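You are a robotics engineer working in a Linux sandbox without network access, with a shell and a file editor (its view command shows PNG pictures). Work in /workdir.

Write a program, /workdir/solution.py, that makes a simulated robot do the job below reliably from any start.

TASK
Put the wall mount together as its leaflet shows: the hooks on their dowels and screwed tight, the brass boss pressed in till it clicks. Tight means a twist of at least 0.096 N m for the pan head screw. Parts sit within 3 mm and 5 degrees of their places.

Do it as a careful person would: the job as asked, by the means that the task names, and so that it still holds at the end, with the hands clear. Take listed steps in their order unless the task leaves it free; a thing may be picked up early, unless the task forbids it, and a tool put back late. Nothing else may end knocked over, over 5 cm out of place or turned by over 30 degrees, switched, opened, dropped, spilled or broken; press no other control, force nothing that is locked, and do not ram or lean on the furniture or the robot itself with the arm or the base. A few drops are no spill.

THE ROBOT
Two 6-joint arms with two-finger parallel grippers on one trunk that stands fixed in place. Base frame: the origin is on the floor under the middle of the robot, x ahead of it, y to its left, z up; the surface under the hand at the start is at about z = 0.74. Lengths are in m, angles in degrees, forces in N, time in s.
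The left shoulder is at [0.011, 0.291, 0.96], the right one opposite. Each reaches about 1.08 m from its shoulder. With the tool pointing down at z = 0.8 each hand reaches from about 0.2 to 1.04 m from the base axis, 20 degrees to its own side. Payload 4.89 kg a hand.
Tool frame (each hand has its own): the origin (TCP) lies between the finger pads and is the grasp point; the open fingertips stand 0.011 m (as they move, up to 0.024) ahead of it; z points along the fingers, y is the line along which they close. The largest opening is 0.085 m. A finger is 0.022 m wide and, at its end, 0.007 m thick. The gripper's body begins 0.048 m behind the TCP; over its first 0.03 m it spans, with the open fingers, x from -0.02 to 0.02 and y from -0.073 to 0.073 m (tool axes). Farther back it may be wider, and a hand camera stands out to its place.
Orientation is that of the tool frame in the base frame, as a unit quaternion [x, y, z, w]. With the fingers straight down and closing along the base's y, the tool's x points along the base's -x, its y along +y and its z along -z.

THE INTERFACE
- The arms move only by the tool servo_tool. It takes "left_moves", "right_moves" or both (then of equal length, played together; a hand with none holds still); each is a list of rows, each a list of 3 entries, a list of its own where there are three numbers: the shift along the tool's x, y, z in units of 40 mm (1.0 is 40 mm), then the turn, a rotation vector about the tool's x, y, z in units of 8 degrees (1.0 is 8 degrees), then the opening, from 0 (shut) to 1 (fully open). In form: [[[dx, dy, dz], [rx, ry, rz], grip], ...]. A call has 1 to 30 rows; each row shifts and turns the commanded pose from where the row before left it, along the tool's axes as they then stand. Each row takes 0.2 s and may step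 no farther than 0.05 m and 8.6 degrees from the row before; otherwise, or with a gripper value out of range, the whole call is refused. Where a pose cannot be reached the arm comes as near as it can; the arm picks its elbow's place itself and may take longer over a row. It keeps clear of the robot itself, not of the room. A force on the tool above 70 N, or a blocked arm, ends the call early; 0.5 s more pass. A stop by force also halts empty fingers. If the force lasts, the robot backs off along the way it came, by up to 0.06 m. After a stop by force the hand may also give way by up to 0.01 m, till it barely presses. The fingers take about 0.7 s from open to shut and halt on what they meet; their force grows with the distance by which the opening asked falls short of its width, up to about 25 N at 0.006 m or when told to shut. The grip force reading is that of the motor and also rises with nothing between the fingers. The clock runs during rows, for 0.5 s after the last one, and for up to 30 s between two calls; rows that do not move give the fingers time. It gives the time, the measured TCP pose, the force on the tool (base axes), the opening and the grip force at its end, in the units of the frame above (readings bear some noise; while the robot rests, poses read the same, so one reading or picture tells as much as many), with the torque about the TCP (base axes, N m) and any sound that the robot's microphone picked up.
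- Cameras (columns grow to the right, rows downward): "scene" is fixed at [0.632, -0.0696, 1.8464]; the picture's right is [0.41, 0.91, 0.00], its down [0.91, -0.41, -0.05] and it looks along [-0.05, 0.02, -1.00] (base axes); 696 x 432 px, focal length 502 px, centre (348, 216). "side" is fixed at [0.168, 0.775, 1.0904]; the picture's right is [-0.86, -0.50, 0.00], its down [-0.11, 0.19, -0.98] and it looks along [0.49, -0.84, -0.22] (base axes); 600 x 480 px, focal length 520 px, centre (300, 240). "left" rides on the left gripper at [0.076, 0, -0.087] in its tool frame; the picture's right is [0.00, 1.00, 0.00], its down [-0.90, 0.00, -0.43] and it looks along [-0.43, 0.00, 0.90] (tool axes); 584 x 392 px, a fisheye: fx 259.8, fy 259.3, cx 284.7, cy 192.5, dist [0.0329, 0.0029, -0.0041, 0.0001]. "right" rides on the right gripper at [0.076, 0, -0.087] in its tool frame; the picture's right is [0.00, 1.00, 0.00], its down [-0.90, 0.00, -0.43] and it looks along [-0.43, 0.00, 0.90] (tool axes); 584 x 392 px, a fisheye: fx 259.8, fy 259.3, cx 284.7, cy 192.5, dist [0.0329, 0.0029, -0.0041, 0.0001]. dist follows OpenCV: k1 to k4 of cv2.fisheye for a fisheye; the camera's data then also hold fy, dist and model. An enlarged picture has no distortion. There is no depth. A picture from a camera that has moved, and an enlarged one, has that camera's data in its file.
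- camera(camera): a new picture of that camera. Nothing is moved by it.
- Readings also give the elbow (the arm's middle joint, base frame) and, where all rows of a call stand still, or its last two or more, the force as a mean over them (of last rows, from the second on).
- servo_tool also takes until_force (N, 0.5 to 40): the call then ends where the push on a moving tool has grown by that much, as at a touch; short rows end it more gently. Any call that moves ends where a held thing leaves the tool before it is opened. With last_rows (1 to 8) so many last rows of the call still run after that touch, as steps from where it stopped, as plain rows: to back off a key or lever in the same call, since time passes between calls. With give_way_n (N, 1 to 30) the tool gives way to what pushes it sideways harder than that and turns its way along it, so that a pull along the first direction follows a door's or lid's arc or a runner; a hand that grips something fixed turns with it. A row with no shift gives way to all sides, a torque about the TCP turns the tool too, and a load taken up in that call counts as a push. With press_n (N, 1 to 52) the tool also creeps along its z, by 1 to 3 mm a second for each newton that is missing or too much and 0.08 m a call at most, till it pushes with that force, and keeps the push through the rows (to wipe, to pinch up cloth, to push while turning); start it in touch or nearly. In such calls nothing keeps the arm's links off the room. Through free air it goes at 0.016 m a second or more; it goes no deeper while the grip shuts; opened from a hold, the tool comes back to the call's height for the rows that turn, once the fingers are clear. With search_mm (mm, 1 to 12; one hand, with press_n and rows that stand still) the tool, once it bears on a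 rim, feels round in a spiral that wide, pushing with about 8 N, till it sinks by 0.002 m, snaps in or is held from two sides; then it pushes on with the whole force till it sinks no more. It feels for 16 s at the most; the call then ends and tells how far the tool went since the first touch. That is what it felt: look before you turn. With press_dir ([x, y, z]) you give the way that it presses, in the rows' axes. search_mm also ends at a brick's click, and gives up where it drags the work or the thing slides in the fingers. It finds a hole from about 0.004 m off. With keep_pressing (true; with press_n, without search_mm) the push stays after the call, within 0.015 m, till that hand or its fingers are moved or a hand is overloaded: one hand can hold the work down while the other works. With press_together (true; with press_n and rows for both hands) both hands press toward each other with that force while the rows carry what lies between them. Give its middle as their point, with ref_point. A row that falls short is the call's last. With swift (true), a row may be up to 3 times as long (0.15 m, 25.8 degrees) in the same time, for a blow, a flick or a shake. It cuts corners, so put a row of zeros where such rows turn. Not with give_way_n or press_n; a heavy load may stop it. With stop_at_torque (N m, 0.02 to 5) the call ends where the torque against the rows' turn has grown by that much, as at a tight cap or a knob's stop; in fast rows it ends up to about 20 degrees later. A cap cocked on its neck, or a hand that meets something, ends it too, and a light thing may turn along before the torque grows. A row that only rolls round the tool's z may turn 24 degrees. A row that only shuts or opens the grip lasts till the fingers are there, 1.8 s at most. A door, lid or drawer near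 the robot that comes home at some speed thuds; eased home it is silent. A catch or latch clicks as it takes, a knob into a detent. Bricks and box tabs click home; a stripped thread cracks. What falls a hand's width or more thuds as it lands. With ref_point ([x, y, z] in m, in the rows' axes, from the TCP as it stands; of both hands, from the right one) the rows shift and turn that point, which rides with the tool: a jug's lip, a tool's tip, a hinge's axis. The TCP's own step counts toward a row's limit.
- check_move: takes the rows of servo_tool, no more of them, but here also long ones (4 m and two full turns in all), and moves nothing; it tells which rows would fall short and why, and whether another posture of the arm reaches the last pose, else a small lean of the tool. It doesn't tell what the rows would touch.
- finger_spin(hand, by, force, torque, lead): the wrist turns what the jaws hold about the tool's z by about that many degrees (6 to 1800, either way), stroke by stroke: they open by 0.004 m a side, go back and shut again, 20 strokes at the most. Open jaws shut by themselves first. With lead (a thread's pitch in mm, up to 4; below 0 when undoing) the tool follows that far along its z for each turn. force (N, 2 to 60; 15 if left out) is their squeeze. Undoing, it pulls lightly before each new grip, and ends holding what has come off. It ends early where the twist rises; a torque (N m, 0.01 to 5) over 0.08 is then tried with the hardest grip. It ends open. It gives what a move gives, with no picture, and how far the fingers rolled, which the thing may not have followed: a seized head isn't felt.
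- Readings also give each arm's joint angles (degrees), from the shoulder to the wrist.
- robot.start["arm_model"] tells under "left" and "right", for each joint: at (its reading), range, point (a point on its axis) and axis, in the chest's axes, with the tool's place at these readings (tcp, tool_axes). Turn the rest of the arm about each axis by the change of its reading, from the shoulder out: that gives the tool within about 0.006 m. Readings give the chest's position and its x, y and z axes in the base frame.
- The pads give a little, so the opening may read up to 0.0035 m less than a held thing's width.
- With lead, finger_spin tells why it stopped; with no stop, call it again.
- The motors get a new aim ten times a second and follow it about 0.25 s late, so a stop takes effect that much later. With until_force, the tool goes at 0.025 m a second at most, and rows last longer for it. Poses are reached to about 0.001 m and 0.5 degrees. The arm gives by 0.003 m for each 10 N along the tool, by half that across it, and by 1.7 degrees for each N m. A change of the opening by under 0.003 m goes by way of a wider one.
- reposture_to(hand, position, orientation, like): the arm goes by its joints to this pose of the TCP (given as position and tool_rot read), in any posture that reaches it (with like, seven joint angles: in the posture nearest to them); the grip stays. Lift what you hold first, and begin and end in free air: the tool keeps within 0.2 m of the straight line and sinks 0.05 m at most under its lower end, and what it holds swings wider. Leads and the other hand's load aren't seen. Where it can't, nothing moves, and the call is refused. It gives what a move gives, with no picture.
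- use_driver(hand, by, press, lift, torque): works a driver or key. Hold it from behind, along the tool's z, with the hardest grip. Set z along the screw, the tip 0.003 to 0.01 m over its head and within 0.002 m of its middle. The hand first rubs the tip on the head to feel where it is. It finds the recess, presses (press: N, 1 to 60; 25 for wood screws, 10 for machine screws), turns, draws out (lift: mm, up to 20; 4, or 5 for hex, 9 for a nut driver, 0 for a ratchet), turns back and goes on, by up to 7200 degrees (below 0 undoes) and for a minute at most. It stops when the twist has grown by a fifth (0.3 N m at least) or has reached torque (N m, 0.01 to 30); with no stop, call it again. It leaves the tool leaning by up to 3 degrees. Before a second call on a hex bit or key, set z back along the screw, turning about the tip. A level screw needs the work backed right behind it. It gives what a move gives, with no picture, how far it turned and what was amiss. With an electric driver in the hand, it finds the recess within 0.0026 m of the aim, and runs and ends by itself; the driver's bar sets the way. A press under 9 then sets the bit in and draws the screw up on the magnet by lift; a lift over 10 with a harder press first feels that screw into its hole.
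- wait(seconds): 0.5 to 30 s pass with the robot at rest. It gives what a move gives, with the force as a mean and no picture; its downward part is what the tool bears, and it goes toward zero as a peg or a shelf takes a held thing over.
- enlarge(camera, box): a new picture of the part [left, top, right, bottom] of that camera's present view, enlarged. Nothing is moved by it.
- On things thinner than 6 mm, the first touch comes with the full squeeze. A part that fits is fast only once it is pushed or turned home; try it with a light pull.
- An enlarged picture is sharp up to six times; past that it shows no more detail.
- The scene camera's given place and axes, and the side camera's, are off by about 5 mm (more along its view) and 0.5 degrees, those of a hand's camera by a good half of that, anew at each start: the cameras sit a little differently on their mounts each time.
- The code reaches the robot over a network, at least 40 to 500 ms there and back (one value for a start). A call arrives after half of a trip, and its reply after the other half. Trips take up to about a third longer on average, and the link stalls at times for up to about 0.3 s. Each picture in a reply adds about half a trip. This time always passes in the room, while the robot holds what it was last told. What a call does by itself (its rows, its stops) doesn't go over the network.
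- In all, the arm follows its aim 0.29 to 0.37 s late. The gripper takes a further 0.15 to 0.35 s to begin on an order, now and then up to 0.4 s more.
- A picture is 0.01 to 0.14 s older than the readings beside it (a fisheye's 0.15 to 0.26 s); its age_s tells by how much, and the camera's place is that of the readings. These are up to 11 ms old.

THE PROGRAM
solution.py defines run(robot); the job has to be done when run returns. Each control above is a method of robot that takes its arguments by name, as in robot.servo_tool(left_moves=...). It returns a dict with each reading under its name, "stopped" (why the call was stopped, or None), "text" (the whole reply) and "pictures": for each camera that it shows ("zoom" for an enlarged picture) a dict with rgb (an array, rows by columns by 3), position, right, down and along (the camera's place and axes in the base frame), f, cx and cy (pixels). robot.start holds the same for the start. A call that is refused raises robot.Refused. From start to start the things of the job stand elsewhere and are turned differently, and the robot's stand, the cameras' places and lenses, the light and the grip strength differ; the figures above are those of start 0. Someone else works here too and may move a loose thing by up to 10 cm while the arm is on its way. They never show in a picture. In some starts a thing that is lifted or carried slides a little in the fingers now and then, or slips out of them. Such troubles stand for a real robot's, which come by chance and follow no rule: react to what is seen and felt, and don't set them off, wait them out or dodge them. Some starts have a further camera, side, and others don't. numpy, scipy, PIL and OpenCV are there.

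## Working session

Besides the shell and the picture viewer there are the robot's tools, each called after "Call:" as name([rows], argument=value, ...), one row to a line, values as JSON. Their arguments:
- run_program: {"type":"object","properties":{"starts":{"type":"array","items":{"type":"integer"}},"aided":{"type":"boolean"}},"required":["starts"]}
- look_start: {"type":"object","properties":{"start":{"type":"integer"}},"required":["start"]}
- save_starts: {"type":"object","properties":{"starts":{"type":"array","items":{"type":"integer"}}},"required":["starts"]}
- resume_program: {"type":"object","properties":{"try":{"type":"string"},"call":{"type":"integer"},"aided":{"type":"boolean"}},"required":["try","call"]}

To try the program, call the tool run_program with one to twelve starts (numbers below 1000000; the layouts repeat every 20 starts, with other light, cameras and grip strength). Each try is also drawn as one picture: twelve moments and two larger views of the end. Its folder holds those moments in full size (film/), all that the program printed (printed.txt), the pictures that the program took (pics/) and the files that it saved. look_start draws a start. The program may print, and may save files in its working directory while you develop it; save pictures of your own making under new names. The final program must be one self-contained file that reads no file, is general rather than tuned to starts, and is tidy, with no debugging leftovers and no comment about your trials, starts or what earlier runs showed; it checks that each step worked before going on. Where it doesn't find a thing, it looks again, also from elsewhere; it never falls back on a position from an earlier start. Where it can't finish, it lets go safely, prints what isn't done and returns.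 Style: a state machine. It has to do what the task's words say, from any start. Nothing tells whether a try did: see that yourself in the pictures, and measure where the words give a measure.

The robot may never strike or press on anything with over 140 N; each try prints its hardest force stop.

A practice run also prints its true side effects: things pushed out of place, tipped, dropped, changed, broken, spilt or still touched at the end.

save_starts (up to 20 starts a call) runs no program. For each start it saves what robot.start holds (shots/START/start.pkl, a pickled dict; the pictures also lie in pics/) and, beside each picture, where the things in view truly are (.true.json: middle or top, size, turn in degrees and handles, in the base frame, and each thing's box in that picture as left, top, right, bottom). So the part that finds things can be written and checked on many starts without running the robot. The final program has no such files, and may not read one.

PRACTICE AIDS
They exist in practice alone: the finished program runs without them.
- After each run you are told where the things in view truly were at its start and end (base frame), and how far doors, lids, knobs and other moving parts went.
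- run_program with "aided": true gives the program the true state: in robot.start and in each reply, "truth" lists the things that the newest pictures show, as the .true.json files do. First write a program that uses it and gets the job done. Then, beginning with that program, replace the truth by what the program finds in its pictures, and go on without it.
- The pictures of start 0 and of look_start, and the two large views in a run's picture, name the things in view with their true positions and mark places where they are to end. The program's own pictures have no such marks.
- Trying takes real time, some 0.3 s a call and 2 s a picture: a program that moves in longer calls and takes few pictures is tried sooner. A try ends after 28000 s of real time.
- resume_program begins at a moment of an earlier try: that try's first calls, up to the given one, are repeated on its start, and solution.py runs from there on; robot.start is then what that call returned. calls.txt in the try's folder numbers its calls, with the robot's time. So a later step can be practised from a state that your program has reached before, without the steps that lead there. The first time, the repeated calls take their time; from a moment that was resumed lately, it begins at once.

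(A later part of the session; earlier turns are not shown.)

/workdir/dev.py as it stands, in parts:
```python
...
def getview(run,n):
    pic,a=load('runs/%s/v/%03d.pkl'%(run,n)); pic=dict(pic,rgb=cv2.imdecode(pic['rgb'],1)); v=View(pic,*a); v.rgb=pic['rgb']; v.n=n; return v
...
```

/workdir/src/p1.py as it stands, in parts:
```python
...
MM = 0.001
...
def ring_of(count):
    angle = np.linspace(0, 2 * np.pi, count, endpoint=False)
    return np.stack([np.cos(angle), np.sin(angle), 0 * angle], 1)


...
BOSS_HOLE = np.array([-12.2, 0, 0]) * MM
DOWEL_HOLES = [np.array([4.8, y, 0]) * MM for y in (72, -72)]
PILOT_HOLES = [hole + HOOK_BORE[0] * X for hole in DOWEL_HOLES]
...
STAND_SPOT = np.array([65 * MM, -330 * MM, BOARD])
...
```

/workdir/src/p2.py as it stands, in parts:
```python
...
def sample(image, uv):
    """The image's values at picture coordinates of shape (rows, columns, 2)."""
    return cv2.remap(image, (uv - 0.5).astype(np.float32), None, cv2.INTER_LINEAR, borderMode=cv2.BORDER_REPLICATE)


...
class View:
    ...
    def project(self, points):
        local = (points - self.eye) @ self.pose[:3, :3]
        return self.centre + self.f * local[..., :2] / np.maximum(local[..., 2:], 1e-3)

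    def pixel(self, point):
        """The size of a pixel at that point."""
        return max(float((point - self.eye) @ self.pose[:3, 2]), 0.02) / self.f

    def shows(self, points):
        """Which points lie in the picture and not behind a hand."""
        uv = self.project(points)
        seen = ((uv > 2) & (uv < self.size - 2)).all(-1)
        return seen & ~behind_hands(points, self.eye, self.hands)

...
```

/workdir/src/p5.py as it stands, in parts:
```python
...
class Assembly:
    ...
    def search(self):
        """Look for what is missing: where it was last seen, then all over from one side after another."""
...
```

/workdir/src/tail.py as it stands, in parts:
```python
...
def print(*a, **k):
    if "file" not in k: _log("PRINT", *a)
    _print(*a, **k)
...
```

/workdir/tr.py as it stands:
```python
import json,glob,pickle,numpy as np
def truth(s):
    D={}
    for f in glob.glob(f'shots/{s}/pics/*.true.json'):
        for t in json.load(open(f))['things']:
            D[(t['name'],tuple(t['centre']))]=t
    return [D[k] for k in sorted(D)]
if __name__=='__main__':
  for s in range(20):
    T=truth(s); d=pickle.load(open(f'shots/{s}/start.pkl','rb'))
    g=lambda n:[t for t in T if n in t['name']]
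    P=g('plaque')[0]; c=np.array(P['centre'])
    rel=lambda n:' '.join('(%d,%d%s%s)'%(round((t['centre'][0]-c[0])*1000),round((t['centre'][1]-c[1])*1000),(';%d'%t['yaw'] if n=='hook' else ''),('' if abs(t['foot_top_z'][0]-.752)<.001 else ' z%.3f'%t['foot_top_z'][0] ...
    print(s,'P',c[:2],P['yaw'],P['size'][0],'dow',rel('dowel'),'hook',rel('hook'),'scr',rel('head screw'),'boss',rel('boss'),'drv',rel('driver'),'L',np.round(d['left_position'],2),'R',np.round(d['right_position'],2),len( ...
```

View /workdir/v/a.png

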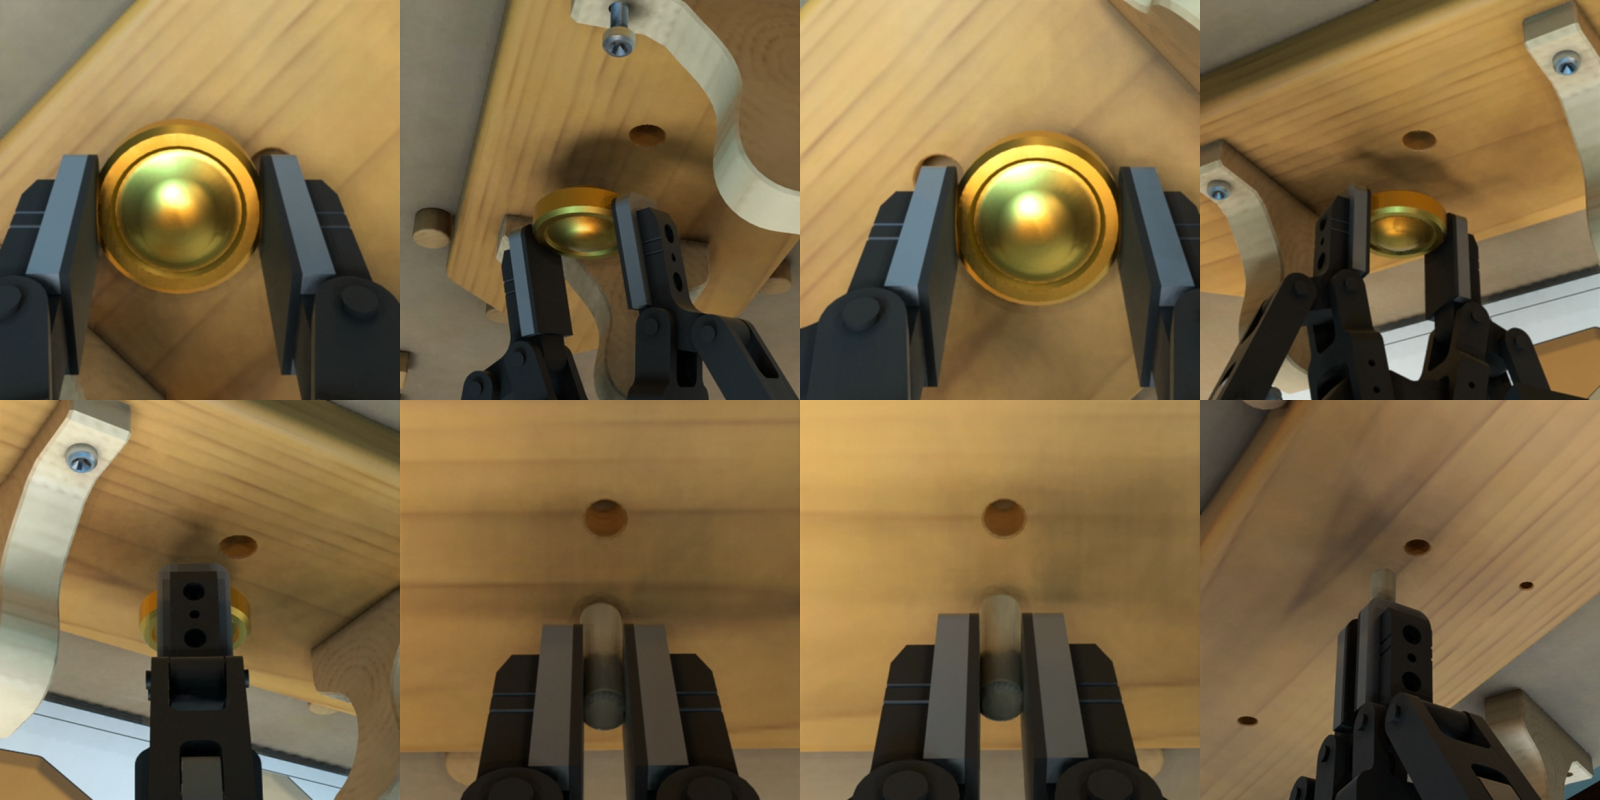

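```bash
cd /workdir && cat > t11.py <<'EOF'
from dev import *
import re
cases=[]
for d in sorted(glob.glob('runs/01[234]_start*')):
    origin=None; last=None; words=''; pend=[]
    for l in open(d+'/log.txt'):
        m=re.search(r'cal \w+ \[.*?\] \[.*?\] \[(.*?)\]',l)
        if m: origin=(np.array(m[1].split(),float)/1e3).round(3); pl=np.array(m[1].split(),float)/1e3
        m=re.search(r'== (\w+) (.*)',l)
        if m: words=m[2]
        m=re.search(r'mark (\d+) ',l)
        if m:
            side=0 if 'left' in words else 1
            if 'dowel' in words: c,r=DOWEL_HOLES[side],4.17*MM
            elif 'boss' in words: c,r=BOSS_HOLE,6.27*MM
            elif 'put in' in words: c,r=PILOT_HOLES[side]+11*MM*Z,2.75*MM
            elif 'back' in words: c,r=STAND_SPOT+.05*Z,3.7*MM
            else: continue
            cases.append((d[5:],int(m[1]),pl+c,r,words.split()[-1],'None' in l))
pickle.dump(cases,open('/tmp/cases.pkl','wb'))
def fh(view, centre, radius, reach, ch):
    img=(view.logs@np.array(ch,np.float32)).astype(np.float32)
    rim = ring_of(40)
    grid = np.arange(-reach, reach + 1e-6, max(0.4 * MM, reach / 20))
    tries = centre + np.array([(x, y, 0) for x in grid for y in grid])
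    band = max(0.7 * MM, 1.5 * view.pixel(centre))
    outer, inner = (sample(img, view.project(tries[:, None] + rim * (radius + k * band))) for k in (1, -1))
    contrast = np.minimum(outer - inner, 0.35).mean(1)
    centre = tries[contrast.argmax()]
    sh=view.shows(centre + rim * (radius + band)).mean()
    offsets = np.linspace(-1.3 * band, 1.3 * band, 41)
    design = np.c_[rim[:, :2], np.ones(len(rim))]
    for _ in range(2):
        rays = view.project(centre + rim[:, None] * (radius + offsets)[:, None])
        rise = cv2.GaussianBlur(np.gradient(np.exp(sample(img, rays)), axis=1), (9, 1), 0)
        peak = np.maximum(rise - 0.5 * rise.max(1, keepdims=True), 0) + 1e-9
        gap, trust = peak @ offsets / peak.sum(1), np.ones(len(rim))
        for _ in range(4):
            answer = np.linalg.lstsq(design * trust[:, None], gap * trust, rcond=None)[0]
            trust = 1 / np.sqrt(1 + ((design @ answer - gap) / (0.12 * band)) ** 2)
        centre = centre + [answer[0], answer[1], 0]
    return centre,contrast.max(),sh,answer[2]/band,trust.mean()
if __name__=='__main__':
  R={}
  for d,n,c,r,w,none in cases:
    v=getview(d,n); o=[fh(v,c,r,5*MM,ch) for ch in ((1,0,0),(0,1,0),(0,.5,.5))]
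    R.setdefault(w,[]).append([x[1:] for x in o]+[[np.linalg.norm(o[0][0]-o[k][0])*1e3 for k in (1,2,1,2)]])
    if none: print(d,n,w,' | '.join('%s c%.2f sh%.2f dr%.2f t%.2f'%(((x[0]-c)*1e3)[:2],*x[1:]) for x in o))
  for w,a in R.items():
    a=np.array(a); print(w,len(a)); print(np.percentile(a,[5,50,95],axis=0).transpose(1,2,0).reshape(4,-1))
EOF
python3 t11.py
```

```text
012_start13 92 boss [-1.38  2.2 ] c0.28 sh1.00 dr0.05 t0.64 | [-1.46  2.27] c0.33 sh1.00 dr-0.03 t0.69 | [-1.49  2.31] c0.35 sh1.00 dr-0.08 t0.68
012_start14 55 screw [ 2.08 -5.34] c0.34 sh1.00 dr0.08 t0.99 | [ 2.08 -5.34] c0.35 sh1.00 dr0.08 t1.00 | [ 2.08 -5.34] c0.35 sh1.00 dr0.08 t1.00
013_start1 23 dowel [-0.   0.2] c0.27 sh1.00 dr0.15 t0.62 | [-0.05  0.21] c0.35 sh1.00 dr0.11 t0.72 | [-0.05  0.2 ] c0.35 sh1.00 dr0.11 t0.74
013_start1 25 dowel [0.19 0.32] c0.28 sh1.00 dr0.27 t0.58 | [0.08 0.35] c0.35 sh1.00 dr0.18 t0.67 | [0.07 0.33] c0.35 sh1.00 dr0.15 t0.69
013_start1 27 dowel [0.12 0.22] c0.29 sh1.00 dr0.21 t0.57 | [0.03 0.17] c0.35 sh1.00 dr0.10 t0.69 | [0.03 0.18] c0.35 sh1.00 dr0.09 t0.71
013_start1 33 dowel [ 0.03 -0.05] c0.33 sh1.00 dr0.27 t0.65 | [-0.05 -0.05] c0.35 sh1.00 dr0.19 t0.67 | [-0.1  -0.03] c0.35 sh1.00 dr0.14 t0.68
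013_start1 88 boss [-1.52  0.01] c0.32 sh1.00 dr-0.10 t0.63 | [-1.54  0.  ] c0.35 sh1.00 dr-0.09 t0.63 | [-1.54 -0.01] c0.35 sh1.00 dr-0.08 t0.63
013_start10 33 dowel [-0.35  0.16] c0.34 sh1.00 dr0.24 t0.61 | [-0.39  0.13] c0.35 sh1.00 dr0.20 t0.62 | [-0.4  0.1] c0.35 sh1.00 dr0.17 t0.65
013_start10 88 boss [-0.31 -0.43] c0.29 sh0.90 dr-0.08 t0.68 | [-0.3  -0.39] c0.33 sh0.88 dr-0.06 t0.71 | [-0.31 -0.36] c0.35 sh0.88 dr-0.06 t0.71
013_start16 84 boss [-2.46 -1.19] c0.23 sh1.00 dr0.52 t0.72 | [-2.53 -1.17] c0.29 sh1.00 dr0.45 t0.69 | [-2.84 -1.18] c0.32 sh1.00 dr0.10 t0.55
013_start17 26 dowel [ 1.08 -0.08] c0.33 sh1.00 dr0.36 t0.58 | [ 1.09 -0.18] c0.35 sh1.00 dr0.27 t0.69 | [ 1.08 -0.14] c0.35 sh1.00 dr0.32 t0.71
013_start17 27 dowel [0.35 0.21] c0.29 sh1.00 dr0.26 t0.59 | [0.26 0.22] c0.35 sh1.00 dr0.17 t0.64 | [0.24 0.22] c0.35 sh1.00 dr0.16 t0.67
014_start2 103 boss [-2.44  3.34] c0.20 sh0.42 dr0.16 t0.66 | [-2.47  3.41] c0.22 sh0.42 dr0.16 t0.63 | [-2.52  3.7 ] c0.23 sh0.47 dr-0.09 t0.47
014_start3 75 boss [-1.39  1.01] c0.22 sh0.47 dr0.17 t0.36 | [-1.63  0.62] c0.18 sh0.50 dr0.15 t0.41 | [-2.    0.64] c0.16 sh0.53 dr-0.24 t0.43
014_start3 76 boss [-0.58  0.28] c0.24 sh1.00 dr-0.07 t0.60 | [-0.59  0.23] c0.28 sh1.00 dr-0.04 t0.69 | [-0.6   0.26] c0.31 sh1.00 dr-0.06 t0.71
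014_start3 78 boss [-2.31  0.43] c0.21 sh0.42 dr-0.08 t0.46 | [-2.35  0.4 ] c0.19 sh0.42 dr0.02 t0.40 | [-2.27  0.54] c0.15 sh0.50 dr-0.02 t0.34
014_start3 80 boss [-1.34 -0.12] c0.18 sh0.42 dr0.60 t0.59 | [-1.36 -0.16] c0.15 sh0.33 dr0.68 t0.53 | [4.23 2.88] c0.12 sh0.47 dr-0.49 t0.29
dowel 88
[[ 0.29  0.35  0.35  1.    1.    1.   -0.11  0.14  0.33  0.62  0.76  0.85]
 [ 0.35  0.35  0.35  1.    1.    1.   -0.11  0.11  0.24  0.67  0.77  0.89]
 [ 0.35  0.35  0.35  1.    1.    1.   -0.11  0.11  0.21  0.67  0.78  0.88]
 [ 0.01  0.04  0.1   0.01  0.06  0.12  0.01  0.04  0.1   0.01  0.06  0.12]]
screw 52
[[ 0.3   0.35  0.35  1.    1.    1.   -0.19  0.    0.07  0.84  0.98  0.99]
 [ 0.35  0.35  0.35  1.    1.    1.   -0.21  0.    0.07  0.83  0.98  0.99]
 [ 0.35  0.35  0.35  1.    1.    1.   -0.22  0.    0.07  0.84  0.99  0.99]
 [ 0.    0.    0.01  0.    0.    0.01  0.    0.    0.01  0.    0.    0.01]]
back 26
[[ 0.35  0.35  0.35  1.    1.    1.   -0.23 -0.1   0.04  0.76  0.84  0.91]
 [ 0.35  0.35  0.35  1.    1.    1.   -0.21 -0.09  0.04  0.76  0.83  0.89]
 [ 0.35  0.35  0.35  1.    1.    1.   -0.22 -0.09  0.04  0.75  0.81  0.88]
 [ 0.    0.01  0.03  0.    0.01  0.03  0.    0.01  0.03  0.    0.01  0.03]]
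boss 34
[[ 0.21  0.32  0.35  0.42  1.    1.   -0.15  0.03  0.32  0.55  0.76  0.87]
 [ 0.19  0.35  0.35  0.42  1.    1.   -0.12  0.04  0.31  0.49  0.76  0.85]
 [ 0.16  0.35  0.35  0.49  1.    1.   -0.2  -0.05  0.25  0.4   0.77  0.84]
 [ 0.01  0.03  0.09  0.02  0.05  0.5   0.01  0.03  0.09  0.02  0.05  0.5 ]]
```

```bash
cd /workdir; ls; wc -l src/*.py; cat build.sh; cat src/tail.py
```

```text
__pycache__
base.py
build.sh
cal1.py
cal2.py
dev.py
e1.py
e2.py
e3.py
e4.py
e5.py
e6.py
e7.py
e8.py
e9.py
fh.py
h2.py
holes.py
m2.py
m3.py
meas.py
mont.py
pics
pk.py
runs
shots
sm.py
solution.py
src
src_v1
start0
t1.py
t10.py
t11.py
t2.py
t3.py
t4.py
t5.py
t6.py
t7.py
t8.py
t9.py
tr.py
v
  290 src/p1.py
  282 src/p2.py
  395 src/p3.py
  293 src/p4.py
  501 src/p5.py
  119 src/tail.py
 1880 total
#!/bin/sh
cd /workdir; cat src/p[0-9].py > solution.py; [ "$1" = final ] || cat src/tail.py >> solution.py; python3 -m py_compile solution.py; wc -l solution.py


# ======================= development logging (not in the final program)
import pickle as _pk, time as _tm, traceback as _tb, os as _os
np.set_printoptions(precision=2, suppress=True, linewidth=250)
_L = open("log.txt", "w", buffering=1); _S = {"t": 0.0, "n": 0, "truth": {}, "calls": 0}
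_os.makedirs("v", exist_ok=True)
def _log(*a): print("%6.1f" % _S["t"], *a, file=_L)
_print = print
def print(*a, **k):
    if "file" not in k: _log("PRINT", *a)
    _print(*a, **k)
def _name(shape): return next((k for k, v in globals().items() if v is shape and k.isupper()), "fix")
def _rel(p): return (np.asarray(p) - _S.get("origin", np.zeros(3))) * 1e3
class _Robot:
    def __init__(s, r): s._r = r; s.start = r.start; s.Refused = r.Refused
    def __getattr__(s, name):
        def f(**kw):
            o = getattr(s._r, name)(**kw); _S["calls"] += 1
            _S["t"] = o.get("time_s", _S["t"])
            if o.get("truth"): _S["truth"] = o["truth"]
            if name in ("enlarge", "camera"):
                _S["n"] += 1; _S["pic"] = list(o["pictures"].values())[0]; _S["cam"] = kw["camera"]
            else:
                h = kw.get("hand") or ("left" if "left_moves" in kw else "right" if "right_moves" in kw else _S.get("h", "right")); _S["h"] = h
                extra = {k: v for k, v in o.items() if not k.startswith(("left_", "right_", "chest", "time_s", "text", "pictures", "truth", "stopped in")) and v and "allow" not in k}
                if extra.get("stopped"): extra["stopped"] = extra["stopped"][:110].replace("the force on the tool changed by as much as was asked; the commanded pose now lies", "touch")
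                opts = {k: v for k, v in kw.items() if not k.endswith("_moves")}
                _S["last"] = (h, "#%d %s %s n%d %s" % (_S["calls"], name[:6], h[0], len(kw.get(h + "_moves", [])), opts or ""), "at %s F%s T%s w%.1f %s" % (_rel(o[h + "_position"]), np.array(o[h + "_wrist_force"]), np.array(o[h + "_ft_torque"]), o[h + "_grip_width"] * 1e3, extra or ""))
                _log("   ", *_S["last"][1:])
            return o
        return f
_vi = View.__init__
def _vinit(s, picture, *a, **k):
    _vi(s, picture, *a, **k); s.n = _S["n"]; s.rgb = picture["rgb"]
    _pk.dump((dict(picture, rgb=cv2.imencode(".jpg", picture["rgb"], [cv2.IMWRITE_JPEG_QUALITY, 96, cv2.IMWRITE_JPEG_SAMPLING_FACTOR, cv2.IMWRITE_JPEG_SAMPLING_FACTOR_444])[1]), a), open("v/%03d.pkl" % s.n, "wb"))
    _log("    pic", s.n, _S["cam"], "f%.0f" % s.f)
View.__init__ = _vinit
_FITS = []
_fit = fit
def fit(views, shape, pose, *a, **k):
    f = _fit(views, shape, pose, *a, **k); who = _tb.extract_stack(limit=2)[0].name
    _FITS.append(([v.n for v in views], _name(shape), f.pose, f.score, who, [v.eye.copy() for v in views]))
    if who not in ("look_over", "pin_down") and (who not in ("refit", "<listcomp>", "sight_plaque") or f.score > 0.2):
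        _log("      fit", who, _name(shape), [v.n for v in views], "%.2f seen %.2f" % (f.score, f.seen), "at", _rel(place_of(f.pose)), "d", (place_of(f.pose) - place_of(pose)) * 1e3, "dr", turn_vector(f.pose @ inverse(pose)))
    return f
_mf = Mark.find
def _mfind(s, view, others):
    r = _mf(s, view, others); _log("      mark", view.n, None if r is None else ((r - s.centre) * 1e3, _rel(r))); return r
Mark.find = _mfind
_fo = Hands.follow
def _follow(s, arm, poses, **o):
    r = _fo(s, arm, poses, **o); g = [arm.aim, *poses][-1]
    _log("        err", (place_of(arm.pose) - place_of(g)) * 1e3, turn_vector(arm.pose @ inverse(g))); return r
Hands.follow = _follow
_cal = calibrate
def calibrate(hands, arm, veer):
    p = _cal(hands, arm, veer); _S["origin"] = place_of(p).round(3); _log("cal", arm.name, place_of(arm.mount) * 1e3, turn_vector(arm.mount), place_of(p) * 1e3, heading_of(p)); return p
def _truth(hands, arm, tag):
    o = hands.robot.camera(camera=hands.other(arm).name)
    _log(tag, [(t["name"].split()[-1], _rel(t["centre"]).round(0).tolist(), t["yaw"], t["tilt"]) for t in o.get("truth") or [] if t["name"].split()[-1] in ("screw", "plaque", "screwdriver")])
_we = Hands.weigh
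def _weigh(s, arm):
    r = _we(s, arm); _log("hang %.1f" % r)
    if _S["truth"]: _truth(s, arm, "      truth")
    return r
Hands.weigh = _weigh
_dr = Assembly.drive
def _drive(s):
    r = _dr(s)
    if _S["truth"]: _truth(s.hands, s.grasp.arm, "      truth")
    return r
Assembly.drive = _drive
_tt = Assembly.try_twist
def _try(s):
    r = _tt(s); _log("twist", s.tight)
    if _S["truth"]: _truth(s.hands, s.grasp.arm, "      truth")
    return r
Assembly.try_twist = _try
_pd = pin_down
def pin_down(views, shape, poses, *a, **k):
    f = _pd(views, shape, poses, *a, **k); who = _tb.extract_stack(limit=2)[0].name; pose = poses[0]
    _FITS.append(([v.n for v in views], _name(shape), f.pose, f.score + 1e-6, who, [v.eye.copy() for v in views]))
    _log("      fit", who, _name(shape), [v.n for v in views], "%.2f seen %.2f" % (f.score, f.seen), "at", _rel(place_of(f.pose)), "d", (place_of(f.pose) - place_of(pose)) * 1e3, "dr", turn_vector(f.pose @ inverse(pose)))
    return f
def _wrap(name):
    g = getattr(Assembly, name)
    def f(s, *a):
        t = _tm.process_time(); _log("==", name.upper(), s.step.words)
        try: return g(s, *a)
        finally:
            if name in ("survey", "search"): _log("parts", [(p.kind.name, _rel(p.middle).round(0).tolist(), round(tilt_of(p.pose))) for p in s.workplace.parts])
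            if name == "approach": _log("grasp", s.grasp.arm.name, "cost %.0f lean %.0f spin %.0f short %.0f" % (s.grasp.cost, tilt_of(s.grasp.held @ DOWN), s.grasp.spin, s.grasp.short * 1e3), _rel(s.grasp.part.middle))
            if name in ("check", "withdraw", "aim", "recover", "search") and _S["truth"]: _log("truth", [(t["name"].split()[-1], _rel(t["centre"]).round(0).tolist(), t["yaw"], t["tilt"]) for t in _S["truth"] if "wall" not in t["name"]])
            if _tm.process_time() - t > 3: _log("cpu %.1f" % (_tm.process_time() - t))
            _pk.dump(_FITS, open("fits.pkl", "wb"))
    setattr(Assembly, name, f)
for _s in State:
    if _s is not State.DONE: _wrap(_s.name.lower())
DROPS, SKIP_DRIVE = ("dowel", "hook", "screw", "boss"), True
_tr = Hands.travel
def _travel(s, arm, goal):
    if arm.grasp and arm.grasp.part.kind.name in _S["drops"]:
        _S["drops"].remove(arm.grasp.part.kind.name)
        route = Room(s.workplace).route(arm, goal); other = s.other(arm)
        if too_close(arm, route, other, other.aim): _tr(s, other, other.rest)
        k = int(max(_S["rng"].uniform(-0.3, 0.9), 0) * len(route)); s.follow(arm, route[:k + 1])
        _log("PRINT dev: DROP %s at %s" % (arm.grasp.part.kind.name, _rel(place_of(arm.pose @ arm.grasp.held)).round().tolist()))
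        s.grip(arm, arm.grasp.width + 0.012); s.call("wait", seconds=1); s.grip(arm, 0)
        s.check_hold(arm)
    return _tr(s, arm, goal)
Hands.travel = _travel
def run(robot):
    _S["drops"] = list(DROPS); _S["rng"] = np.random.default_rng(int(abs(sum(robot.start["left_position"])) * 1e4))
    A = Assembly(_Robot(robot))
    if SKIP_DRIVE: A.steps = [st for st in A.steps if st.kind is not DRIVERS]
    try: A.run()
    except Exception: _log(_tb.format_exc()); _print(_tb.format_exc()[-600:])
    _print("time", _S["t"], "pics", _S["n"])
```

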